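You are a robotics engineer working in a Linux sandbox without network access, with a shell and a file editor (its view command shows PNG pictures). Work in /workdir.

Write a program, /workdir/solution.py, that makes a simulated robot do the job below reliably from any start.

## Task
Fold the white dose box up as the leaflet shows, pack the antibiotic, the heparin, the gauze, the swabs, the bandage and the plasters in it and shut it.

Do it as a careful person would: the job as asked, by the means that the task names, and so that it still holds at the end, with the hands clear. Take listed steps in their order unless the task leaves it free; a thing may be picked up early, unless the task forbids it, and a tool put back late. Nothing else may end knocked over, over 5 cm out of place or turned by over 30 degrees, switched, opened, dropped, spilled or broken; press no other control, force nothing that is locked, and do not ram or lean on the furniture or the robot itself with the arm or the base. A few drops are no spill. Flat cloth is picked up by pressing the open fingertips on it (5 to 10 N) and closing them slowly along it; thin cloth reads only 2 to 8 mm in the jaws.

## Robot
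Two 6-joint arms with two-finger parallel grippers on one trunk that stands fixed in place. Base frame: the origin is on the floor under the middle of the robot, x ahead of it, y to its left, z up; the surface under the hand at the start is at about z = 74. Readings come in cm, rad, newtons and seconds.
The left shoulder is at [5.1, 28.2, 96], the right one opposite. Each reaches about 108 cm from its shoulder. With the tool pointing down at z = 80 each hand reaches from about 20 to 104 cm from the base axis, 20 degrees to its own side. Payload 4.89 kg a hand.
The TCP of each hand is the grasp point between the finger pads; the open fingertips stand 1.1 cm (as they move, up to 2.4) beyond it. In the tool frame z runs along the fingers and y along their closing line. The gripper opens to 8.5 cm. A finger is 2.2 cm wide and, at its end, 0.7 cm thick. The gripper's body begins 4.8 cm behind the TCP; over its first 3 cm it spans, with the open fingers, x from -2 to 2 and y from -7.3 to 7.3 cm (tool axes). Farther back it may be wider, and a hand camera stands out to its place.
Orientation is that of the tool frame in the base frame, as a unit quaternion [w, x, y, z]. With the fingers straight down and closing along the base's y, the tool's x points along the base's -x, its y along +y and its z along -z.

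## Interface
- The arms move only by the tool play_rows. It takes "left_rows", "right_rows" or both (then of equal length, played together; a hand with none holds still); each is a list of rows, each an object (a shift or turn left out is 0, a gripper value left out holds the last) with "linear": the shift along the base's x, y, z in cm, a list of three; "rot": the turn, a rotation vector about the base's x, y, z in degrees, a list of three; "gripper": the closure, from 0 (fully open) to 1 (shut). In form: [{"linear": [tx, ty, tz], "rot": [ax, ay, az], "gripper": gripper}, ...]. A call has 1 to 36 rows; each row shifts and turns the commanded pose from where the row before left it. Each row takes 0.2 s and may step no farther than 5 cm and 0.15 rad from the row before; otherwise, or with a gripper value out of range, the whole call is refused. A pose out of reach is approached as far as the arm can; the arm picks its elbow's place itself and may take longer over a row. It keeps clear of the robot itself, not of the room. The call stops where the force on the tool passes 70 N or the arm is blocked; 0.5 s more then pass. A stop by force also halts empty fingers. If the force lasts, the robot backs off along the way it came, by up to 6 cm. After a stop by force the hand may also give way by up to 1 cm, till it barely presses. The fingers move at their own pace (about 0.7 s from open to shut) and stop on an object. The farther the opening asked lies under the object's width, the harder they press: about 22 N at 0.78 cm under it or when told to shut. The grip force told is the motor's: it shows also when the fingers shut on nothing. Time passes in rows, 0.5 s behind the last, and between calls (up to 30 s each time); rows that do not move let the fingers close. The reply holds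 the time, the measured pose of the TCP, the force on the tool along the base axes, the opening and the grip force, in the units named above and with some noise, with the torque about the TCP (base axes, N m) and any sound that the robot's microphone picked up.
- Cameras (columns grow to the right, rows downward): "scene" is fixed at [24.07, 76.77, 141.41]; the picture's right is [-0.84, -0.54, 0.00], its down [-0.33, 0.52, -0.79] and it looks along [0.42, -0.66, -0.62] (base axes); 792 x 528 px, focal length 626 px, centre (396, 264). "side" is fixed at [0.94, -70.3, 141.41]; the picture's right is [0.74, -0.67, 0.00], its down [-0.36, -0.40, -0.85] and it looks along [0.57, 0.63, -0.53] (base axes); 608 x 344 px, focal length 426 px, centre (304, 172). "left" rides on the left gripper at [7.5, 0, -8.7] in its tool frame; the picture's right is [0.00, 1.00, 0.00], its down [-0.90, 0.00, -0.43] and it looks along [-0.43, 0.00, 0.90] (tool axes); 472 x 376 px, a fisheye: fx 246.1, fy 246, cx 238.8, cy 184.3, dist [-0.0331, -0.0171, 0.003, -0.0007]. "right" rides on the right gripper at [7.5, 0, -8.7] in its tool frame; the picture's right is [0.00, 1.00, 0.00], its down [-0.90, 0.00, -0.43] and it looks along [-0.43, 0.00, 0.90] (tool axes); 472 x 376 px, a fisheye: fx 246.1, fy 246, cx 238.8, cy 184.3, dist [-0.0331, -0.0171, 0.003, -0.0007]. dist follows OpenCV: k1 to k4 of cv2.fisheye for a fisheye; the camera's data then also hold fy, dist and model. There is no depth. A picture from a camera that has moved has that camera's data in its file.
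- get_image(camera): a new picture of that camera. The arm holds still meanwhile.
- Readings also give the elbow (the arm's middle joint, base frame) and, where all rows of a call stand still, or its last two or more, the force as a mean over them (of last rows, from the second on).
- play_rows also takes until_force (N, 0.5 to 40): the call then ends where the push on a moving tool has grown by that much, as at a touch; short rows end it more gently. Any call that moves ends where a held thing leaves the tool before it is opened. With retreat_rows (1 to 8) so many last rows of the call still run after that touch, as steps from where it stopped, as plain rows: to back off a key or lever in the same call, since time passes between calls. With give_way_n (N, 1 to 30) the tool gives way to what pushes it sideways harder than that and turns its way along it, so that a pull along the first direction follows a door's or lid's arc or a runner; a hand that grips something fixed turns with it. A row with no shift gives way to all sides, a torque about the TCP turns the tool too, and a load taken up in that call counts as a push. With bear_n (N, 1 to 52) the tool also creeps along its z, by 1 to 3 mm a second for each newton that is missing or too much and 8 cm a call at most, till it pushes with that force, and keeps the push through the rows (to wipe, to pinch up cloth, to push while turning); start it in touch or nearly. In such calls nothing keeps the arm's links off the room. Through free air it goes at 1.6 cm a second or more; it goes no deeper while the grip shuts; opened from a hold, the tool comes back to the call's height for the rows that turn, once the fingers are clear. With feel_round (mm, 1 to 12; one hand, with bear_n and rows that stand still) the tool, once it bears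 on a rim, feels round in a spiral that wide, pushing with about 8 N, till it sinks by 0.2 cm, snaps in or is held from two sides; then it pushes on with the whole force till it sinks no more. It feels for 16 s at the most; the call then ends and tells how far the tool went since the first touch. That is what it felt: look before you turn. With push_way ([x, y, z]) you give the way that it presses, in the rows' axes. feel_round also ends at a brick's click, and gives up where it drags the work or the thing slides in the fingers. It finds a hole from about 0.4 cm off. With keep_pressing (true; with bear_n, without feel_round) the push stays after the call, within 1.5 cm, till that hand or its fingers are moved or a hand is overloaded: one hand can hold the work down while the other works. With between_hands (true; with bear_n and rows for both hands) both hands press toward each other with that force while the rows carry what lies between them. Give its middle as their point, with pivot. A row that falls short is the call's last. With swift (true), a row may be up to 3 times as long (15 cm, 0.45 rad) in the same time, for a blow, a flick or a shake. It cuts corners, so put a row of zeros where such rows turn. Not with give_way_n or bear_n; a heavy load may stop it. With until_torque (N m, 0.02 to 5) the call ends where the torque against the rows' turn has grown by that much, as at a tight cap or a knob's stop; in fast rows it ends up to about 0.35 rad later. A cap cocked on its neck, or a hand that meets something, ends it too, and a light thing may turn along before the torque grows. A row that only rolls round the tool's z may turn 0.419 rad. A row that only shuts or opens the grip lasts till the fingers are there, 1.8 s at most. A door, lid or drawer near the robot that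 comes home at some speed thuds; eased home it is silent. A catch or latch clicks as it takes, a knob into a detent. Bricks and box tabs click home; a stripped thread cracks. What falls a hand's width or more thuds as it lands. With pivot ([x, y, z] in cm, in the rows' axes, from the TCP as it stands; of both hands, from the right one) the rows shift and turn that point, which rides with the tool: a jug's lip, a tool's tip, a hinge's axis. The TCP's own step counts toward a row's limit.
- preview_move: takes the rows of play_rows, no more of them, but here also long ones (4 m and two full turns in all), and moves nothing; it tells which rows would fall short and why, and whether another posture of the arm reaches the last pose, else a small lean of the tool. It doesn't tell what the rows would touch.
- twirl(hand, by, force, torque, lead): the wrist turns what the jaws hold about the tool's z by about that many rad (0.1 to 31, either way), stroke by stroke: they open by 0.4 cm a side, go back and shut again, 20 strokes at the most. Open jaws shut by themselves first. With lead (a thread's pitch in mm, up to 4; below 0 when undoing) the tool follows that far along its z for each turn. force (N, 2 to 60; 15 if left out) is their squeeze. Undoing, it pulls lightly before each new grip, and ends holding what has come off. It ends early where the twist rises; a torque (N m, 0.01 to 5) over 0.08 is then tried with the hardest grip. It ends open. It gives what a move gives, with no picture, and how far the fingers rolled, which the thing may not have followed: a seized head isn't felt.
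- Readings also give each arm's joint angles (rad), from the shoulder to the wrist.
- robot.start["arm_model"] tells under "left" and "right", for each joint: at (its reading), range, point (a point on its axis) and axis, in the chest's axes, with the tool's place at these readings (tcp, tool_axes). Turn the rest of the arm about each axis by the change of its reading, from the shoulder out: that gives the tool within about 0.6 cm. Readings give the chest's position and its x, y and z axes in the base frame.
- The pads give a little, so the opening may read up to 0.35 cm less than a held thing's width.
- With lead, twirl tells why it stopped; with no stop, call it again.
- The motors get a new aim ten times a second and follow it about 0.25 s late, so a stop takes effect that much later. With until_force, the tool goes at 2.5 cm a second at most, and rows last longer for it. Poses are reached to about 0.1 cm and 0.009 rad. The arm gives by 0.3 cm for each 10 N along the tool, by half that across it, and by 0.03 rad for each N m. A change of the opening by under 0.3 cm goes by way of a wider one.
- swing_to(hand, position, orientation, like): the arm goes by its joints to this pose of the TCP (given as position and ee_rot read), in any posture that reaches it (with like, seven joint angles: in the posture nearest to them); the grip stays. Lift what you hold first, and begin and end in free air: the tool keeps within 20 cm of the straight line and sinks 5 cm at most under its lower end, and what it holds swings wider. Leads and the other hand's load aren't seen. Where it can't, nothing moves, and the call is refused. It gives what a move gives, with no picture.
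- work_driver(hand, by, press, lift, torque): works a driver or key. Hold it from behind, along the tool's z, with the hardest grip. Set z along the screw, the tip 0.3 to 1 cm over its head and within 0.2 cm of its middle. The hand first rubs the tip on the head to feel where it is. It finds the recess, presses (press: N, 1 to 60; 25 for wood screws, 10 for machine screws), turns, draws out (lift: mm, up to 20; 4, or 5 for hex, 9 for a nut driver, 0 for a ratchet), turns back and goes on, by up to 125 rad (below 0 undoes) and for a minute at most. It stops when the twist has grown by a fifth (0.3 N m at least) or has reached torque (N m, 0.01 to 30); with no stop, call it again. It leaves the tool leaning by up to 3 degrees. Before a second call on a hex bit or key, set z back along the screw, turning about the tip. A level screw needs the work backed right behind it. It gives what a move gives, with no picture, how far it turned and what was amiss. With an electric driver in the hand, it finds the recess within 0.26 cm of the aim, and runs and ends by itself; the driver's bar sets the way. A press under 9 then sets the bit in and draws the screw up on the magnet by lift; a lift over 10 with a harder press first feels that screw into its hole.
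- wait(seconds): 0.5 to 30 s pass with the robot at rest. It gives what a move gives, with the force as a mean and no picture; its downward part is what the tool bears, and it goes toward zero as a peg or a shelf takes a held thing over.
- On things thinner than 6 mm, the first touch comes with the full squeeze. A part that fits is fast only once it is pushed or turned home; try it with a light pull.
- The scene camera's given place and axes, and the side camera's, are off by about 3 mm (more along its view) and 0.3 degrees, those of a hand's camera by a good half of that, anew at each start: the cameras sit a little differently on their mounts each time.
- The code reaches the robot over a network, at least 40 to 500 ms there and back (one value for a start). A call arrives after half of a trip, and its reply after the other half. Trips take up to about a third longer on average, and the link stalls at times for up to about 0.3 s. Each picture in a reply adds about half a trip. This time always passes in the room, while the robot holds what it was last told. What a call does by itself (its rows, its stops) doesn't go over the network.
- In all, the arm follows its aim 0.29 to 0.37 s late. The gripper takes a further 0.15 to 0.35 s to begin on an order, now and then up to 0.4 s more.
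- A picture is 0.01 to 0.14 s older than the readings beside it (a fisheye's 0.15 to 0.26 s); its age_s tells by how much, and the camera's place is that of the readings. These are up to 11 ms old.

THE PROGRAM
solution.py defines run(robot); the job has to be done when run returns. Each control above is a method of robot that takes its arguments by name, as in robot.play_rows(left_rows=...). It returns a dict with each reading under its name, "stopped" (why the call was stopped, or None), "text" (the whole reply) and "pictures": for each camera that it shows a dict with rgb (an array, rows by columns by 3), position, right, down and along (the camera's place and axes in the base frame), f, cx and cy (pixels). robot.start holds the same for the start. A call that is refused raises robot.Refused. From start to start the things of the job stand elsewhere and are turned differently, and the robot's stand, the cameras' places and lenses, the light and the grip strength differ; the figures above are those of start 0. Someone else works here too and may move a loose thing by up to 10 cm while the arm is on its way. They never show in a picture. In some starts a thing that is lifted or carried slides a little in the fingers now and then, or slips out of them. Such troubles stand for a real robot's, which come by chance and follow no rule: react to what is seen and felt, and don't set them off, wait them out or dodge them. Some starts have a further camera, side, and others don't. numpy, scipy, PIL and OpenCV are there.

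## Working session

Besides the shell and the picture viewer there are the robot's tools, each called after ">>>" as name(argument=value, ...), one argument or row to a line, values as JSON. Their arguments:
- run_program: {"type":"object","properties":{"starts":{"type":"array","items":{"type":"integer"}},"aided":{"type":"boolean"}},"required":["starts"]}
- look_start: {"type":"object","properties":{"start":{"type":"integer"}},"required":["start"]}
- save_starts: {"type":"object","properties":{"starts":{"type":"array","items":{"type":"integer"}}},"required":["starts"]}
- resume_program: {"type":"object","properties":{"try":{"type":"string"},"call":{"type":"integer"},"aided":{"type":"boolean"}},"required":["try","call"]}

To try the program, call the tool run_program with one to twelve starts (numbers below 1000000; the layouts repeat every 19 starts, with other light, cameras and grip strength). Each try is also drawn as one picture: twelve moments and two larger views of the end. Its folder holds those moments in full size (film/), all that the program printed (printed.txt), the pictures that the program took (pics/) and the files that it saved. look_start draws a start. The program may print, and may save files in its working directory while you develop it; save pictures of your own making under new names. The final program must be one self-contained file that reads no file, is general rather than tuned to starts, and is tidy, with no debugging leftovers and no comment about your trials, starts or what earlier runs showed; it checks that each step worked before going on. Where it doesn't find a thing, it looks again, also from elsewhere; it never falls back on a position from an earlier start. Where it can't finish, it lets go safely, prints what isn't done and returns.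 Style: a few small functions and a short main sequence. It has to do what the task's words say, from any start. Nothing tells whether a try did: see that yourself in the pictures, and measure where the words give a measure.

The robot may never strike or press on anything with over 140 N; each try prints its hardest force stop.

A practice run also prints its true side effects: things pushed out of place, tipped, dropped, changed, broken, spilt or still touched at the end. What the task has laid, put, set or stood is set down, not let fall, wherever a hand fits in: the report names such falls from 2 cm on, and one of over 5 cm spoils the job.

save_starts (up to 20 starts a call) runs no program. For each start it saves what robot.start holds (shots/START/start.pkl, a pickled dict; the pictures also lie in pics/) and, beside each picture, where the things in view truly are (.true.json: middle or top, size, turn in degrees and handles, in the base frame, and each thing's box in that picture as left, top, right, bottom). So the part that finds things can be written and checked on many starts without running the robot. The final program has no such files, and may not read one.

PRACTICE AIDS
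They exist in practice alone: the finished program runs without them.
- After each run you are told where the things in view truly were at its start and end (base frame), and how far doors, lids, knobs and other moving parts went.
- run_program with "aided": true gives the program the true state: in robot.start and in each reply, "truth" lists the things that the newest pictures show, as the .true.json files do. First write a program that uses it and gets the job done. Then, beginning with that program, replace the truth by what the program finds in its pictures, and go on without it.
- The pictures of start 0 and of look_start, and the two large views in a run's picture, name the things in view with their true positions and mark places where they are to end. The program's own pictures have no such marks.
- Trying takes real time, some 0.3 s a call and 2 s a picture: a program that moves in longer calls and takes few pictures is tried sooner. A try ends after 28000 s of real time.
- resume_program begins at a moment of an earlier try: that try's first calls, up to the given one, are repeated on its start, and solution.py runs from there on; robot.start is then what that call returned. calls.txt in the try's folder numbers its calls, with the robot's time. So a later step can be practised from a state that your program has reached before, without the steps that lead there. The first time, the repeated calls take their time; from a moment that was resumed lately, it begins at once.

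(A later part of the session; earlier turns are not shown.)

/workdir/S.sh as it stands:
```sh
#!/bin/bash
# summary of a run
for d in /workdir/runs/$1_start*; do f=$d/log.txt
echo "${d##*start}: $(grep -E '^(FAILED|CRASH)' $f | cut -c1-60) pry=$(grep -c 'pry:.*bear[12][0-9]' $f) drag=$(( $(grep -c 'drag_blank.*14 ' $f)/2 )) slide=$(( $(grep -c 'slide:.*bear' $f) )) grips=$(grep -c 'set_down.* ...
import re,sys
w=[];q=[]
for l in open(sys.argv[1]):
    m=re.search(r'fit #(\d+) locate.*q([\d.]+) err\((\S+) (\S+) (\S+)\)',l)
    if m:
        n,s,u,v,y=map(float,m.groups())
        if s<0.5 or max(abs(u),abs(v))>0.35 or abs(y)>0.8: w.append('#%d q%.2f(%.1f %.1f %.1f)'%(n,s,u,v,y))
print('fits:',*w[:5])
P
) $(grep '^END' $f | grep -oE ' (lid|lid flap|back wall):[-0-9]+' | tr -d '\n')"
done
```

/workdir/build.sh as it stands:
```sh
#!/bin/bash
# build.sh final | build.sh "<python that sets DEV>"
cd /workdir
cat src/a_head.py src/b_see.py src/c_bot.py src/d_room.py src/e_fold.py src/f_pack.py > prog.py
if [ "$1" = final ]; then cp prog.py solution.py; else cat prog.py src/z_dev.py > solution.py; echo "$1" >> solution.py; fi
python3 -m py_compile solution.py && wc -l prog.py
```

```bash
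cd /workdir && cat src/f_pack.py; cat src/z_dev.py
```

```text
# ---------------------------------------------------------------- packing and shutting

def put_in(bot, hand, name):
    """Carry the held pack low and broadside over the front wall, or down the middle of the lid, to its place."""
    start, home = bot.packs[name], home_of(bot, name)
    u, v, _ = PACKS[name][2]
    level = bot.box.to_local(start.origin)[1]
    lane = [(u, min(level, 14)), (u, v)] if level > BACK[1] else [(0, max(level, -38)), (0, -6)]
    stops = [Frame(min(start.x, bot.box.x + 7), start.y, start.yaw), *(bot.box.moved(*spot) for spot in lane), home]
    return carry(bot, hand, name, [Frame(stop.x, stop.y, start.yaw + wrap(stop.yaw - start.yaw)) for stop in stops], 7.8)


def seen_in_box(bot, view, name):
    place = pack_in([view], Grid.around(bot.box, 16, 0.1), name, True)
    return place if place and np.all(np.abs(bot.box.to_local(place.origin)[:2]) < (10, 8.5)) else None


def put_away(bot, name):
    for _ in range(6):
        hand = pick(bot, name)
        if not hand:
            return
        placed = put_in(bot, hand, name)
        seen, home = seen_in_box(bot, look_in_box(bot, hand), name), home_of(bot, name)
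        bot.packs[name] = seen or bot.packs[name]
        if placed and seen and apart(seen, home) < 1.3 and abs(wrap(seen.yaw - home.yaw)) < 20:
            return
    raise Failed(f'the {name} does not get into the box')


def pack_box(bot):
    for _ in range(4):
        view = look_in_box(bot, 'left')
        missing = [name for name in PACKS if not seen_in_box(bot, view, name)]
        if not missing:
            return
        for name in missing:
            put_away(bot, name)
    raise Failed('not all packs are seen in the box')


def swing_lid(bot):
    """Push the upright lid over till it lies level. False where it resists or the box gets away."""
    stages = [[behind_lid(90, lid, 55 - lid / 4) for lid in np.linspace(0, 34, 6)]]
    for poses in stages + [[behind_lid(90, lid, 40)] * 2 for lid in (41, 48, 56, 64, 72, 78, 84)]:
        if bot.move('right', poses, step=2) or bot.load('right') > 15 or bot.force('left')[2] < 6:
            bot.move('right', [(bot.tip('right') + vec(0, -14, 3), bot.turn('right'))], step=2)
            return False
    return True


def press_lid(bot):
    """Press the lid home and give the creases time to set. False if the finger meets no lid."""
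    touched = bot.move('right', [behind_lid(90, 98, 40)], step=0.3, until_force=5)
    if touched:
        bot.bear('right', 12, -UP, 10)
        bot.wait(25)
    bot.rise('right', 14)
    return touched


def is_shut(bot):
    """Whether, after a while, the packs are hidden and the lid does not stand over the front wall."""
    bot.wait(10)
    view, = bot.look({'right': (-3, -13, 26, 0)})
    level = np.isfinite(edge_offsets(view, bot.box, edge_marks(RIM_EDGE[:2], z=5.55), 0.6)).mean() > 0.6
    return level and not any(seen_in_box(bot, view, name) for name in PACKS)


def shut_lid(bot):
    for force in (12, 13, 14, 12):
        bot.park('right')
        hold_front(bot)
        lift_lid(bot, 33.4, force)
        swung = swing_lid(bot)
        bot.park('left')
        if swung and press_lid(bot) and is_shut(bot):
            bot.park('right')
            return
    raise Failed('the lid does not stay shut')


# ---------------------------------------------------------------- the job

STEPS = [
    ('find the blank', calibrate),
    ('make room', make_room),
    ('fold the sides up', fold_sides),
    ('fold the front ears in', fold_front_ears),
    ('fold the front wall and roll it in', fold_front),
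    ('fold the back ears in', fold_back_ears),
    ('fold the back wall up', raise_back_wall),
    ('fold the wings and the flap in', crease_lid),
    ('pack the box', pack_box),
    ('shut the lid', shut_lid),
]


def let_go(bot):
    """Set down whatever a hand holds, then take both hands up and away."""
    for hand in HANDS:
        bot.sync(hand)
        if bot.opening(hand) > 1.5 and squeezes(bot, hand):
            bot.move(hand, [(vec(*bot.tip(hand)[:2], 0), bot.turn(hand))], until_force=4)
        if bot.opening(hand) > 0.1:
            release(bot, hand)
        bot.park(hand)


def run(robot):
    bot = Bot(robot)
    for index, (_, step) in enumerate(STEPS):
        try:
            step(bot)
        except (Failed, robot.Refused) as reason:
            let_go(bot)
            print(f'Stopped: {reason}. Not done: {"; ".join(what for what, _ in STEPS[index:])}.')
            return
    print('The box is folded, packed and shut.')


# ======================= DEV HOOKS (not in the final program)
import sys, time, pickle, traceback, linecache
np.set_printoptions(precision=2, suppress=True, linewidth=250)
_LOG = open('log.txt', 'w')
def log(*a): print(*a, file=_LOG, flush=True)
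_SKIP = {'call', 'move', 'move_hands', '_hands', 'bear', 'hold_down', 'rise', 'wait', 'look', 'view', '_call', '_view', '_tag', '<listcomp>', '<dictcomp>', '<lambda>', '_fit', '_locate', 'table_shows', 'has_left', 'look_in_box'}
def _tag():
    f = sys._getframe(1); last = ''
    while f.f_code.co_name in _SKIP:
        if f.f_code.co_name in ('bear', 'hold_down', 'rise', 'wait', 'look'): last = '.' + f.f_code.co_name
        f = f.f_back
    return f'{f.f_code.co_name}:{f.f_lineno}{last}'
_S = {'truth': {}, 'n': 0, 'bot': None, 'new': {}}
def _note(r):
    T = {t['name'].replace('white dose box', '').strip(): t for t in (r.get('truth') or [])}
    _S['truth'].update(T); _S['new'] = T
def _true_frame():
    T = _S['new']
    if '' not in T: return None
    b = T['']; F = Frame(b['centre'][0], b['centre'][1], b['yaw'] % 360 - 180); num = 0; den = 30.
    for k, m in (('inner wall', 0), ('wall top', 0), ('lid flap', 0), ('lid', 0), ('front wall', 0), ('back wall', 0), ('left side', 1), ('right side', 1)):
        if k in T:
            q = F.to_local(T[k]['pivot'])
            if m == 0: num += -q[0] * q[1]; den += q[1] ** 2
            else: num += q[0] * q[1]; den += q[0] ** 2
    return Frame(F.x, F.y, F.yaw + np.clip(np.degrees(num / den), -.5, .5))
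def _angles():
    return ' '.join(f"{''.join(w[0] for w in k.split()) if ' ' in k else k}{t['now']:.0f}" for k, t in _S['new'].items() if 'now' in t and abs(t['now']) > 1)
def _err(F):
    T = _true_frame()
    return '' if T is None else 'err(%.2f %.2f %.1f)' % (*T.to_local(F.origin)[:2], F.yaw - T.yaw)
_call0, _view0, _fit0, _locate0, _pack0 = Bot.call, Bot.view, find_frame, locate, pack_in
def _call(s, control, **a):
    _call0(s, control, **a); L = s.state; _note(L); _S['n'] += 1
    hs = [h for h in HANDS if h + '_rows' in a] or list(HANDS)
    extra = [l for l in L['text'].split('\n') if not l.startswith(('t:', 'stops so', 'left_', 'right_', 'chest', 'left joints', 'right joints', 'taken'))]
    extra = ' '.join(extra).replace('the force on the tool changed by as much as was asked; the commanded pose now lies on the row', 'F').replace("'s line, as far along as the tool got", '')[:170]
    f1 = lambda v: '(' + ' '.join('%.1f' % x for x in v) + ')'
    f2 = lambda v: '(' + ' '.join('%.2f' % x for x in v) + ')'
    log(f"#{_S['n']} {L['t']} {_tag()}{a.get('bear_n', '')}", ' '.join(f"{h[0]}{f2(s.tip(h))} F{f1(s.force(h))} o{L[h + '_opening']:.2f}" + (' g%.0f' % L[h + '_grasp_force'] if L[h + '_opening'] > 1 and L[h + '_grasp_force'] > 1 else '') for h in hs), '|', _err(s.box), _angles(), '!! ' + extra if extra.strip() else '')
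def _view(s, hand):
    r = s.robot.get_image(camera=hand); _S['n'] += 1; _note(r)
    v = View(hand, r['pictures'][hand], s.gains.get(hand), s.mounts[hand]); s.gains[hand] = v.gains
    T = _true_frame()
    pickle.dump(dict(hand=hand, pic=r['pictures'][hand], gains=v.gains, mount=s.mounts[hand], box=(s.box.x, s.box.y, s.box.yaw), true=T and (T.x, T.y, T.yaw), truth=_S['new'], tag=_tag(), caller=[f.name for f in traceback.extract_stack()[-6:-1]],
                     packs={k: (p.x, p.y, p.yaw) for k, p in s.packs.items()}), open(f"view_{_S['n']:04d}.pkl", 'wb'))
    return v
def _fit(views, frame, marks):
    F, q = _fit0(views, frame, marks)
    log(f"   fit #{_S['n']} {_tag()} ({F.x:.1f} {F.y:.1f} {F.yaw:.1f}) q{q:.2f} {_err(F)} {_angles()}")
    T = _true_frame()
    if DEV.get('truth') and T and marks is not FLAT_MARKS and (q < 0.45 or np.abs(T.to_local(F.origin)).max() > 0.3 or abs(F.yaw - T.yaw) > 1):
        log('   TRUTH USED'); return T, 1.0
    return F, q
def _pack(views, grid, name, slack):
    p = _pack0(views, grid, name, slack); t = _S['truth'].get(name)
    if grid.cell < 0.2 or not p:
        log(f"   pack #{_S['n']} {name}", p and '(%.1f %.1f %.0f)' % (p.x, p.y, p.yaw), p and t and 'err(%.2f %.2f %.0f)' % (p.x - t['centre'][0], p.y - t['centre'][1], wrap(p.yaw - t['yaw'])))
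    return p
_shows0 = table_shows
def table_shows(view, frame, points):
    r = _shows0(view, frame, points)
    log(f"   shows #{_S['n']} {_tag()} {r} {_angles()}")
    return r
Bot.call, Bot.view, find_frame, pack_in = _call, _view, _fit, _pack
_hands0, _rng = Bot.move_hands, np.random.default_rng()
def _hands(s, poses, grip=None, step=4.0, frame=None, **o):
    f = sys._getframe(2)
    if f.f_code.co_name == 'carry' and DEV.get('slip') and s.folded and f.f_locals['name'] in DEV['slip']:
        hand = f.f_locals['hand']; name = f.f_locals['name']; at = DEV['slip'].pop(name)
        at = _rng.uniform(*at) if isinstance(at, tuple) else at
        path = s.path(hand, poses[hand], step, frame); vs = np.array([s.box.to_local(p)[1] for p, _ in path]) * HANDS[hand]
        k = int(np.argmax(vs <= at * HANDS[hand])) if (vs <= at * HANDS[hand]).any() else len(path) - 1
        (p0, r0), (p1, r1) = path[k - 1], path[k]; w = np.clip((vs[k - 1] - at * HANDS[hand]) / (vs[k - 1] - vs[k] + 1e-9), 0, 1)
        path = path[:k] + [(p0 + (p1 - p0) * w, r1)]
        for first in range(0, len(path), 36): s.call('play_rows', **{hand + '_rows': [s.row(hand, *q, None) for q in path[first:first + 36]]})
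        if s.state['stopped']: s.sync(hand); DEV['slip'][name] = at; log('   NATURAL SLIP'); return True
        s.call('play_rows', **{hand + '_rows': [s.row(hand, *path[-1], closure(s.opening(hand) + 0.9))] * 3}); s.sync(hand)
        s.wait(1); s.view(hand); t = _S['new'].get(name)
        log(f'   INJECTED {name} at v={at:.1f} ->', t and (s.box.to_local(t['centre']).round(1), 'yaw', round(wrap(t['yaw'] - s.box.yaw)), 'tilt', t.get('tilt')))
        return True
    return _hands0(s, poses, grip, step, frame, **o)
Bot.move_hands = _hands
_run0 = run
def run(robot):
    _note(robot.start)
    first, last = DEV.get('first', 0), DEV.get('last', 99)
    def wrapped(what, step):
        def go(bot):
            _S['bot'] = bot
            if first and not bot.packs:
                bot.box = _true_frame() or Frame(*DEV['box'])
                bot.packs = {k: Frame(*t['centre'][:2], wrap(t['yaw'])) for k, t in _S['truth'].items() if k in PACKS}
                bot.packs = {k: bot.packs.get(k) or Frame(75, 42 if i < 3 else -42) for i, k in enumerate(PACKS)}
                bot.leaflet = ROOM.x > 118; bot.table = ROOM.fill([p.origin for p in bot.packs.values()] + [bot.box.origin])
                bot.folded = first >= 8
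                DEV.get('setup', lambda b: None)(bot)
            log('==', what, '#%d' % _S['n'], {h: m.round(3).tolist() for h, m in bot.mounts.items()} if 'sides' in what else '')
            try: step(bot)
            except Failed as e: log('FAILED', e); raise
            except Exception: log('CRASH', traceback.format_exc()); raise
        return what, go
    STEPS[:] = [wrapped(*s) for s in STEPS[first:last]]
    _run0(robot)
    log('END', {k: (t['centre'], t.get('tilt')) for k, t in _S['truth'].items() if k in PACKS}, ' '.join(f"{k}:{t['now']:.0f}" for k, t in _S['truth'].items() if 'now' in t))
```

```bash
cd /workdir && cp -r src src_058 && ./build.sh "DEV={}"
```

```text
1253 prog.py
```

>>> run_program(
  starts=[1,5,6,16,2,3],
  aided=true,
)

```text
start 1: the program ran to its end; ended at 949 s after 375 calls; force stops 0; side effects: none; picture: runs/058_start1/film.png
truly, at the start (base frame, cm): white dose box middle [55.3, 5.8, 74.1], turned -180.0 degrees; antibiotic middle [45.9, 40.7, 75.1], turned -30.0 degrees; white dose box inside top [55.3, 5.6, 74.3], turned -180.0 degrees; heparin middle [62.2, 35.3, 75.0], turned -82.0 degrees; gauze middle [83.0, 32.9, 75.0], turned 117.0 degrees; swabs middle [86.0, -28.3, 75.1], turned -157.0 degrees; bandage middle [55.9, -40.1, 75.2], turned -171.0 degrees; plasters middle [77.2, -42.1, 74.9], turned 83.0 degrees; white dose box inner wall middle [55.2, 24.1, 74.1], turned to -0.0 degrees (shut 90.0, open 0.0); white dose box wall top middle [55.2, 21.1, 74.1], turned to -0.0 degrees (shut 90.0, open 0.0); white dose box front wall middle [55.3, 18.1, 74.1], turned to -0.0 degrees (shut 90.0, open 0.0); white dose box right front ear middle [41.5, 18.0, 74.1], turned to -0.0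 degrees (shut 90.0, open 0.0); white dose box left lid wing middle [68.3, -18.6, 74.1], turned to 0.0 degrees (shut 90.0, open 0.0); white dose box lid flap middle [55.5, -29.7, 74.1], turned to 0.0 degrees (shut 90.0, open 0.0); white dose box left front ear middle [69.1, 18.1, 74.1], turned to -0.0 degrees (shut 90.0, open 0.0); white dose box lid middle [55.5, -18.3, 74.1], turned to 0.0 degrees (shut 90.0, open 0.0)
truly, at the end (base frame, cm): white dose box middle [54.7, 7.0, 74.1], turned -179.0 degrees; antibiotic middle [55.8, 2.2, 75.4], turned -89.0 degrees; white dose box inside top [54.7, 6.9, 74.3], turned -179.0 degrees; heparin middle [55.7, 10.4, 75.3], turned -89.0 degrees; gauze middle [48.9, 10.2, 75.3], turned -179.0 degrees; swabs middle [61.3, 10.4, 75.4], turned -179.0 degrees; bandage middle [61.3, 3.5, 75.5], turned -179.0 degrees; plasters middle [49.1, 3.4, 75.2], turned 1.0 degrees; white dose box wall top middle [54.6, 16.4, 79.5], turned to 76.9 degrees (shut 90.0, open 0.0); white dose box front wall middle [54.6, 16.7, 76.8], turned to 89.6 degrees (shut 90.0, open 0.0); white dose box right front ear middle [46.4, 16.3, 76.8], turned to 89.6 degrees (shut 90.0, open 0.0); white dose box inner wall middle [54.6, 16.0, 77.0], turned to 102.2 degrees (shut 90.0, open 0.0); white dose box lid flap middle [54.6, 15.5, 76.9], turned to 86.6 degrees (shut 90.0, open 0.0); white dose box left front ear middle [62.8, 16.5, 76.8], turned to 89.6 degrees (shut 90.0, open 0.0); white dose box lid middle [54.7, 6.3, 79.3], turned to 93.2 degrees (shut 90.0, open 0.0); white dose box right lid wing middle [44.3, 6.5, 77.2], turned to 96.7 degrees (shut 90.0, open 0.0)
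truly, parts that move: white dose box inner wall turns from 90 (shut) to 0 (open) degrees: -0 at the start, -0 to 123.1 on the way, 102.2 at the end; white dose box wall top turns from 90 (shut) to 0 (open) degrees: -0 at the start, -0 to 80.6 on the way, 76.9 at the end; white dose box front wall turns from 90 (shut) to 0 (open) degrees: -0 at the start, -0.1 to 90.6 on the way, 89.6 at the end; white dose box right front ear turns from 90 (shut) to 0 (open) degrees: -0 at the start, -11.6 to 161.8 on the way, 89.6 at the end; white dose box left lid wing turns from 90 (shut) to 0 (open) degrees: 0 at the start, 0 to 172 on the way, 99.4 at the end; white dose box lid flap turns from 90 (shut) to 0 (open) degrees: 0 at the start, 0 to 136.6 on the way, 86.6 at the end; white dose box left front ear turns from 90 (shut) to 0 (open) degrees: -0 at the start, -20.2 to 161.2 on the way, 89.6 at the end; white dose box lid turns from 90 (shut) to 0 (open) degrees: 0 at the start, -2.2 to 93.2 on the way, 93.2 at the end
The box is folded, packed and shut.

start 5: the program ran to its end; ended at 990 s after 438 calls; force stops 0; side effects: none; picture: runs/058_start5/film.png
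truly, at the start (base frame, cm): white dose box middle [65.4, 0.4, 74.1], turned -171.0 degrees; antibiotic middle [49.4, 26.1, 75.1], turned -119.0 degrees; white dose box inside top [65.4, 0.3, 74.3], turned -171.0 degrees; heparin middle [68.4, 36.0, 75.0], turned -37.0 degrees; gauze middle [87.4, 14.0, 75.0], turned -25.0 degrees; swabs middle [57.9, -54.1, 75.1], turned -134.0 degrees; bandage middle [55.3, -38.3, 75.2], turned 8.0 degrees; plasters middle [75.6, -52.1, 74.9], turned -142.0 degrees; white dose box lid flap middle [71.1, -34.6, 74.1], turned to 0.0 degrees (shut 90.0, open 0.0); white dose box lid middle [69.2, -23.4, 74.1], turned to 0.0 degrees (shut 90.0, open 0.0); white dose box right front ear middle [49.8, 10.3, 74.1], turned to -0.0 degrees (shut 90.0, open 0.0); white dose box front wall middle [63.4, 12.6, 74.1], turned to -0.0 degrees (shut 90.0, open 0.0); white dose box wall top middle [62.9, 15.6, 74.1], turned to -0.0 degrees (shut 90.0, open 0.0); white dose box right lid wing middle [56.7, -25.8, 74.1], turned to 0.0 degrees (shut 90.0, open 0.0); white dose box inner wall middle [62.5, 18.5, 74.1], turned to -0.0 degrees (shut 90.0, open 0.0); white dose box right side middle [51.7, -1.8, 74.1], turned to 0.0 degrees (shut 90.0, open 0.0)
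truly, at the end (base frame, cm): white dose box middle [64.2, 0.9, 74.1], turned -177.0 degrees; antibiotic middle [65.4, -4.0, 75.4], turned -87.0 degrees; white dose box inside top [64.2, 0.8, 74.3], turned -177.0 degrees; heparin middle [65.1, 4.5, 75.3], turned -88.0 degrees; gauze middle [58.6, 3.7, 75.3], turned 3.0 degrees; swabs middle [70.8, 4.6, 75.4], turned -178.0 degrees; bandage middle [71.2, -2.4, 75.5], turned 2.0 degrees; plasters middle [59.1, -3.0, 75.2], turned -177.0 degrees; white dose box wall top middle [63.8, 10.3, 79.5], turned to 79.3 degrees (shut 90.0, open 0.0); white dose box front wall middle [63.8, 10.6, 76.8], turned to 89.6 degrees (shut 90.0, open 0.0); white dose box right front ear middle [55.5, 9.9, 76.8], turned to 89.6 degrees (shut 90.0, open 0.0); white dose box inner wall middle [63.8, 9.9, 77.0], turned to 99.8 degrees (shut 90.0, open 0.0); white dose box lid flap middle [63.8, 9.6, 76.6], turned to 88.2 degrees (shut 90.0, open 0.0); white dose box left front ear middle [72.0, 10.7, 76.8], turned to 89.6 degrees (shut 90.0, open 0.0); white dose box lid middle [64.2, 0.5, 79.1], turned to 92.1 degrees (shut 90.0, open 0.0); white dose box right lid wing middle [53.7, 0.2, 77.0], turned to 94.3 degrees (shut 90.0, open 0.0)
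truly, parts that move: white dose box lid flap turns from 90 (shut) to 0 (open) degrees: 0 at the start, 0 to 137 on the way, 88.2 at the end; white dose box lid turns from 90 (shut) to 0 (open) degrees: 0 at the start, -2.8 to 92.1 on the way, 92.1 at the end; white dose box right front ear turns from 90 (shut) to 0 (open) degrees: -0 at the start, -10.3 to 161.4 on the way, 89.6 at the end; white dose box front wall turns from 90 (shut) to 0 (open) degrees: -0 at the start, -0.1 to 90.6 on the way, 89.6 at the end; white dose box wall top turns from 90 (shut) to 0 (open) degrees: -0 at the start, -0 to 81.6 on the way, 79.3 at the end; white dose box right lid wing turns from 90 (shut) to 0 (open) degrees: 0 at the start, 0 to 166.2 on the way, 94.3 at the end; white dose box inner wall turns from 90 (shut) to 0 (open) degrees: -0 at the start, -0 to 123.8 on the way, 99.8 at the end; white dose box right side turns from 90 (shut) to 0 (open) degrees: 0 at the start, 0 to 139.6 on the way, 89.5 at the end
The box is folded, packed and shut.

start 6: the program ran to its end; ended at 802 s after 360 calls; force stops 0; side effects: none; picture: runs/058_start6/film.png
truly, at the start (base frame, cm): white dose box middle [66.0, 8.3, 74.1], turned -169.0 degrees; antibiotic middle [78.4, 40.9, 75.1], turned 67.0 degrees; white dose box inside top [66.1, 8.1, 74.3], turned -169.0 degrees; heparin middle [85.5, 51.2, 75.0], turned -3.0 degrees; gauze middle [62.2, 40.7, 75.0], turned 143.0 degrees; swabs middle [57.5, -30.9, 75.1], turned -11.0 degrees; bandage middle [86.9, -30.9, 75.2], turned 95.0 degrees; plasters middle [64.2, -43.0, 74.9], turned -99.0 degrees; white dose box lid middle [70.7, -15.4, 74.1], turned to 0.0 degrees (shut 90.0, open 0.0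); white dose box right lid wing middle [58.2, -18.2, 74.1], turned to 0.0 degrees (shut 90.0, open 0.0); white dose box lid flap middle [72.9, -26.6, 74.1], turned to 0.0 degrees (shut 90.0, open 0.0); white dose box back wall middle [68.4, -3.8, 74.1], turned to -0.0 degrees (shut 90.0, open 0.0); white dose box right back ear middle [54.8, -6.4, 74.1], turned to 0.0 degrees (shut 90.0, open 0.0); white dose box right front ear middle [50.1, 17.6, 74.1], turned to -0.0 degrees (shut 90.0, open 0.0); white dose box inner wall middle [62.5, 26.2, 74.1], turned to -0.0 degrees (shut 90.0, open 0.0); white dose box wall top middle [63.1, 23.3, 74.1], turned to -0.0 degrees (shut 90.0, open 0.0)
truly, at the end (base frame, cm): white dose box middle [68.8, 9.0, 74.1], turned -177.0 degrees; antibiotic middle [69.8, 4.3, 75.4], turned 93.0 degrees; white dose box inside top [68.8, 8.8, 74.3], turned -177.0 degrees; heparin middle [69.5, 12.5, 75.3], turned -87.0 degrees; gauze middle [63.2, 12.2, 75.3], turned -177.0 degrees; swabs middle [75.3, 12.7, 75.4], turned 4.0 degrees; bandage middle [75.4, 5.5, 75.5], turned -177.0 degrees; plasters middle [63.4, 5.1, 75.2], turned -177.0 degrees; white dose box wall top middle [68.4, 18.3, 79.5], turned to 77.6 degrees (shut 90.0, open 0.0); white dose box front wall middle [68.3, 18.7, 76.8], turned to 89.6 degrees (shut 90.0, open 0.0); white dose box right front ear middle [60.1, 17.9, 76.8], turned to 89.6 degrees (shut 90.0, open 0.0); white dose box inner wall middle [68.4, 18.0, 77.0], turned to 101.4 degrees (shut 90.0, open 0.0); white dose box lid flap middle [68.4, 17.5, 76.6], turned to 86.0 degrees (shut 90.0, open 0.0); white dose box left front ear middle [76.5, 18.8, 76.8], turned to 89.6 degrees (shut 90.0, open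 0.0); white dose box lid middle [68.9, 8.3, 79.1], turned to 93.9 degrees (shut 90.0, open 0.0); white dose box right side middle [57.7, 8.4, 76.8], turned to 89.6 degrees (shut 90.0, open 0.0)
truly, parts that move: white dose box lid turns from 90 (shut) to 0 (open) degrees: 0 at the start, -2.8 to 93.9 on the way, 93.9 at the end; white dose box right lid wing turns from 90 (shut) to 0 (open) degrees: 0 at the start, 0 to 168.8 on the way, 96.7 at the end; white dose box lid flap turns from 90 (shut) to 0 (open) degrees: 0 at the start, 0 to 137.5 on the way, 86 at the end; white dose box back wall turns from 90 (shut) to 0 (open) degrees: -0 at the start, -0 to 89.8 on the way, 88.2 at the end; white dose box right back ear turns from 90 (shut) to 0 (open) degrees: 0 at the start, -7 to 162.3 on the way, 89.5 at the end; white dose box right front ear turns from 90 (shut) to 0 (open) degrees: -0 at the start, -7 to 161.6 on the way, 89.6 at the end; white dose box inner wall turns from 90 (shut) to 0 (open) degrees: -0 at the start, -0 to 123.5 on the way, 101.4 at the end; white dose box wall top turns from 90 (shut) to 0 (open) degrees: -0 at the start, -0 to 80.7 on the way, 77.6 at the end
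The box is folded, packed and shut.

start 16: the program ran to its end; ended at 858 s after 364 calls; force stops 0; side effects: none; picture: runs/058_start16/film.png
truly, at the start (base frame, cm): white dose box middle [72.7, 5.6, 74.1], turned -176.0 degrees; antibiotic middle [52.3, 17.0, 75.1], turned 84.0 degrees; white dose box inside top [72.7, 5.5, 74.3], turned -176.0 degrees; heparin middle [66.3, 35.7, 75.0], turned -27.0 degrees; gauze middle [87.0, 37.4, 75.0], turned -80.0 degrees; swabs middle [76.4, -41.2, 75.1], turned -72.0 degrees; bandage middle [62.8, -41.4, 75.2], turned 161.0 degrees; plasters middle [58.0, -57.0, 74.9], turned -107.0 degrees; white dose box right lid wing middle [61.5, -19.6, 74.1], turned to 0.0 degrees (shut 90.0, open 0.0); white dose box right front ear middle [58.2, 17.0, 74.1], turned to -0.0 degrees (shut 90.0, open 0.0); white dose box right side middle [58.9, 4.8, 74.1], turned to 0.0 degrees (shut 90.0, open 0.0); white dose box right back ear middle [59.7, -7.4, 74.1], turned to 0.0 degrees (shut 90.0, open 0.0); white dose box lid flap middle [74.9, -29.8, 74.1], turned to 0.0 degrees (shut 90.0, open 0.0); white dose box lid middle [74.2, -18.4, 74.1], turned to 0.0 degrees (shut 90.0, open 0.0); white dose box front wall middle [72.0, 17.9, 74.1], turned to -0.0 degrees (shut 90.0, open 0.0); white dose box wall top middle [71.8, 20.9, 74.1], turned to -0.0 degrees (shut 90.0, open 0.0)
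truly, at the end (base frame, cm): white dose box middle [71.9, 7.3, 74.1], turned -177.0 degrees; antibiotic middle [73.3, 2.7, 75.4], turned 93.0 degrees; white dose box inside top [71.9, 7.1, 74.3], turned -177.0 degrees; heparin middle [72.9, 10.7, 75.3], turned -87.0 degrees; gauze middle [66.2, 10.3, 75.3], turned 3.0 degrees; swabs middle [78.4, 10.8, 75.4], turned 3.0 degrees; bandage middle [78.6, 3.9, 75.5], turned -177.0 degrees; plasters middle [66.4, 3.1, 75.2], turned -177.0 degrees; white dose box wall top middle [71.4, 16.6, 79.5], turned to 77.8 degrees (shut 90.0, open 0.0); white dose box front wall middle [71.4, 17.0, 76.8], turned to 89.6 degrees (shut 90.0, open 0.0); white dose box right front ear middle [63.2, 16.2, 76.8], turned to 89.6 degrees (shut 90.0, open 0.0); white dose box lid flap middle [71.5, 15.8, 77.5], turned to 88.0 degrees (shut 90.0, open 0.0); white dose box inner wall middle [71.4, 16.2, 77.0], turned to 101.2 degrees (shut 90.0, open 0.0); white dose box left front ear middle [79.7, 17.0, 76.8], turned to 89.6 degrees (shut 90.0, open 0.0); white dose box lid middle [71.9, 6.6, 79.6], turned to 91.6 degrees (shut 90.0, open 0.0); white dose box right lid wing middle [61.5, 6.4, 77.5], turned to 97.0 degrees (shut 90.0, open 0.0)
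truly, parts that move: white dose box right lid wing turns from 90 (shut) to 0 (open) degrees: 0 at the start, 0 to 168.7 on the way, 97 at the end; white dose box right front ear turns from 90 (shut) to 0 (open) degrees: -0 at the start, -11.5 to 164.7 on the way, 89.6 at the end; white dose box right side turns from 90 (shut) to 0 (open) degrees: 0 at the start, 0 to 140.2 on the way, 90.5 at the end; white dose box right back ear turns from 90 (shut) to 0 (open) degrees: 0 at the start, -11.5 to 161.9 on the way, 89.5 at the end; white dose box lid flap turns from 90 (shut) to 0 (open) degrees: 0 at the start, 0 to 134.5 on the way, 88 at the end; white dose box lid turns from 90 (shut) to 0 (open) degrees: 0 at the start, -1.5 to 91.8 on the way, 91.6 at the end; white dose box front wall turns from 90 (shut) to 0 (open) degrees: -0 at the start, -0.1 to 90.6 on the way, 89.6 at the end; white dose box wall top turns from 90 (shut) to 0 (open) degrees: -0 at the start, -0 to 80.5 on the way, 77.8 at the end
The box is folded, packed and shut.

start 2: the program ran to its end; ended at 889 s after 395 calls; force stops 0; side effects: none; picture: runs/058_start2/film.png
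truly, at the start (base frame, cm): white dose box middle [70.5, 3.4, 74.1], turned 161.0 degrees; antibiotic middle [64.9, 32.0, 75.1], turned -71.0 degrees; white dose box inside top [70.4, 3.2, 74.3], turned 161.0 degrees; heparin middle [79.2, 34.7, 75.0], turned 10.0 degrees; gauze middle [83.3, 26.5, 75.0], turned 154.0 degrees; swabs middle [71.4, -39.5, 75.1], turned -175.0 degrees; bandage middle [71.1, -56.7, 75.2], turned -53.0 degrees; plasters middle [90.5, -37.1, 74.9], turned 123.0 degrees; white dose box lid flap middle [58.7, -30.1, 74.1], turned to 0.0 degrees (shut 90.0, open 0.0); white dose box lid middle [62.5, -19.4, 74.1], turned to 0.0 degrees (shut 90.0, open 0.0); white dose box right lid wing middle [50.3, -15.5, 74.1], turned to 0.0 degrees (shut 90.0, open 0.0); white dose box right front ear middle [61.6, 19.5, 74.1], turned to -0.0 degrees (shut 90.0, open 0.0); white dose box right side middle [57.5, 8.0, 74.1], turned to 0.0 degrees (shut 90.0, open 0.0); white dose box left lid wing middle [74.4, -24.0, 74.1], turned to 0.0 degrees (shut 90.0, open 0.0); white dose box back wall middle [66.4, -8.3, 74.1], turned to -0.0 degrees (shut 90.0, open 0.0); white dose box right back ear middle [53.4, -3.6, 74.1], turned to 0.0 degrees (shut 90.0, open 0.0)
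truly, at the end (base frame, cm): white dose box middle [69.3, 1.2, 74.1], turned 179.0 degrees; antibiotic middle [70.2, -3.5, 75.4], turned -91.0 degrees; white dose box inside top [69.3, 1.1, 74.3], turned 179.0 degrees; heparin middle [70.6, 4.7, 75.3], turned 89.0 degrees; gauze middle [64.1, 4.6, 75.3], turned 179.0 degrees; swabs middle [76.1, 4.6, 75.4], turned 179.0 degrees; bandage middle [76.1, -2.4, 75.5], turned -1.0 degrees; plasters middle [63.4, -2.2, 75.2], turned 179.0 degrees; white dose box wall top middle [69.5, 10.6, 79.5], turned to 78.0 degrees (shut 90.0, open 0.0); white dose box front wall middle [69.5, 10.9, 76.8], turned to 89.6 degrees (shut 90.0, open 0.0); white dose box right front ear middle [61.3, 10.8, 76.8], turned to 89.6 degrees (shut 90.0, open 0.0); white dose box inner wall middle [69.5, 10.2, 77.0], turned to 101.1 degrees (shut 90.0, open 0.0); white dose box lid flap middle [69.5, 9.8, 76.6], turned to 87.3 degrees (shut 90.0, open 0.0); white dose box left front ear middle [77.8, 10.4, 76.8], turned to 89.6 degrees (shut 90.0, open 0.0); white dose box lid middle [69.3, 0.7, 79.1], turned to 92.8 degrees (shut 90.0, open 0.0); white dose box right side middle [58.1, 1.5, 76.8], turned to 89.5 degrees (shut 90.0, open 0.0)
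truly, parts that move: white dose box lid flap turns from 90 (shut) to 0 (open) degrees: 0 at the start, 0 to 136.5 on the way, 87.3 at the end; white dose box lid turns from 90 (shut) to 0 (open) degrees: 0 at the start, -2.8 to 92.8 on the way, 92.8 at the end; white dose box right lid wing turns from 90 (shut) to 0 (open) degrees: 0 at the start, 0 to 167.3 on the way, 96 at the end; white dose box right front ear turns from 90 (shut) to 0 (open) degrees: -0 at the start, -9 to 160.8 on the way, 89.6 at the end; white dose box right side turns from 90 (shut) to 0 (open) degrees: 0 at the start, 0 to 139 on the way, 89.5 at the end; white dose box left lid wing turns from 90 (shut) to 0 (open) degrees: 0 at the start, 0 to 172 on the way, 98.9 at the end; white dose box back wall turns from 90 (shut) to 0 (open) degrees: -0 at the start, -0 to 90.1 on the way, 89.3 at the end; white dose box right back ear turns from 90 (shut) to 0 (open) degrees: 0 at the start, -9 to 161.7 on the way, 89.6 at the end
The box is folded, packed and shut.

start 3: the program ran to its end; ended at 893 s after 398 calls; force stops 0; side effects: none; picture: runs/058_start3/film.png
truly, at the start (base frame, cm): white dose box middle [73.6, 0.2, 74.1], turned -161.0 degrees; antibiotic middle [62.8, 35.3, 75.1], turned -42.0 degrees; white dose box inside top [73.6, 0.1, 74.3], turned -161.0 degrees; heparin middle [68.1, 45.8, 75.0], turned 53.0 degrees; gauze middle [98.7, 27.5, 75.0], turned -80.0 degrees; swabs middle [62.2, -50.0, 75.1], turned 105.0 degrees; bandage middle [70.8, -40.8, 75.2], turned -4.0 degrees; plasters middle [81.0, -45.1, 74.9], turned 108.0 degrees; white dose box inner wall middle [67.7, 17.5, 74.1], turned to -0.0 degrees (shut 90.0, open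 0.0); white dose box wall top middle [68.6, 14.7, 74.1], turned to -0.0 degrees (shut 90.0, open 0.0); white dose box front wall middle [69.6, 11.9, 74.1], turned to -0.0 degrees (shut 90.0, open 0.0); white dose box right lid wing middle [69.3, -27.1, 74.1], turned to 0.0 degrees (shut 90.0, open 0.0); white dose box left front ear middle [82.7, 16.3, 74.1], turned to -0.0 degrees (shut 90.0, open 0.0); white dose box right back ear middle [64.5, -15.8, 74.1], turned to 0.0 degrees (shut 90.0, open 0.0); white dose box right front ear middle [56.6, 7.4, 74.1], turned to -0.0 degrees (shut 90.0, open 0.0); white dose box right side middle [60.5, -4.2, 74.1], turned to 0.0 degrees (shut 90.0, open 0.0)
truly, at the end (base frame, cm): white dose box middle [71.1, 4.4, 74.1], turned -177.0 degrees; antibiotic middle [72.1, -0.4, 75.4], turned -86.0 degrees; white dose box inside top [71.1, 4.2, 74.3], turned -177.0 degrees; heparin middle [71.8, 7.7, 75.3], turned 93.0 degrees; gauze middle [65.4, 7.4, 75.3], turned 4.0 degrees; swabs middle [77.8, 8.0, 75.4], turned -176.0 degrees; bandage middle [78.0, 1.3, 75.5], turned 3.0 degrees; plasters middle [65.6, 0.4, 75.2], turned -177.0 degrees; white dose box wall top middle [70.5, 13.7, 79.5], turned to 78.2 degrees (shut 90.0, open 0.0); white dose box front wall middle [70.5, 14.1, 76.8], turned to 89.6 degrees (shut 90.0, open 0.0); white dose box right front ear middle [62.3, 13.2, 76.8], turned to 89.6 degrees (shut 90.0, open 0.0); white dose box lid flap middle [70.6, 12.9, 77.6], turned to 88.3 degrees (shut 90.0, open 0.0); white dose box inner wall middle [70.5, 13.4, 77.0], turned to 100.9 degrees (shut 90.0, open 0.0); white dose box left front ear middle [78.7, 14.2, 76.8], turned to 89.6 degrees (shut 90.0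, open 0.0); white dose box lid middle [71.1, 3.7, 79.6], turned to 91.3 degrees (shut 90.0, open 0.0); white dose box right lid wing middle [60.6, 3.4, 77.6], turned to 96.3 degrees (shut 90.0, open 0.0)
truly, parts that move: white dose box inner wall turns from 90 (shut) to 0 (open) degrees: -0 at the start, -0 to 123.9 on the way, 100.9 at the end; white dose box wall top turns from 90 (shut) to 0 (open) degrees: -0 at the start, -0 to 80.5 on the way, 78.2 at the end; white dose box front wall turns from 90 (shut) to 0 (open) degrees: -0 at the start, -0.1 to 90.6 on the way, 89.6 at the end; white dose box right lid wing turns from 90 (shut) to 0 (open) degrees: 0 at the start, 0 to 168 on the way, 96.3 at the end; white dose box left front ear turns from 90 (shut) to 0 (open) degrees: -0 at the start, -18.3 to 163.1 on the way, 89.6 at the end; white dose box right back ear turns from 90 (shut) to 0 (open) degrees: 0 at the start, -6.6 to 163.9 on the way, 89.5 at the end; white dose box right front ear turns from 90 (shut) to 0 (open) degrees: -0 at the start, -6.7 to 161.3 on the way, 89.6 at the end; white dose box right side turns from 90 (shut) to 0 (open) degrees: 0 at the start, 0 to 137.9 on the way, 89.5 at the end
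The box is folded, packed and shut.
```

```bash
cd /workdir && ./S.sh 058
```

```text
1:  pry=9 drag=1 slide=0 grips=6 tabs=4 reach= fits:  lid flap:87 lid:93 back wall:88
16:  pry=8 drag=1 slide=0 grips=8 tabs=4 reach= fits:  lid flap:88 lid:92 back wall:88
2:  pry=9 drag=3 slide=0 grips=7 tabs=4 reach= fits:  lid flap:87 lid:93 back wall:89
3:  pry=9 drag=2 slide=0 grips=7 tabs=4 reach= fits:  back wall:88 lid flap:88 lid:91
5:  pry=9 drag=2 slide=0 grips=9 tabs=4 reach= fits:  lid flap:88 lid:92 back wall:90
6:  pry=8 drag=2 slide=0 grips=7 tabs=4 reach= fits:  lid:94 lid flap:86 back wall:88
```

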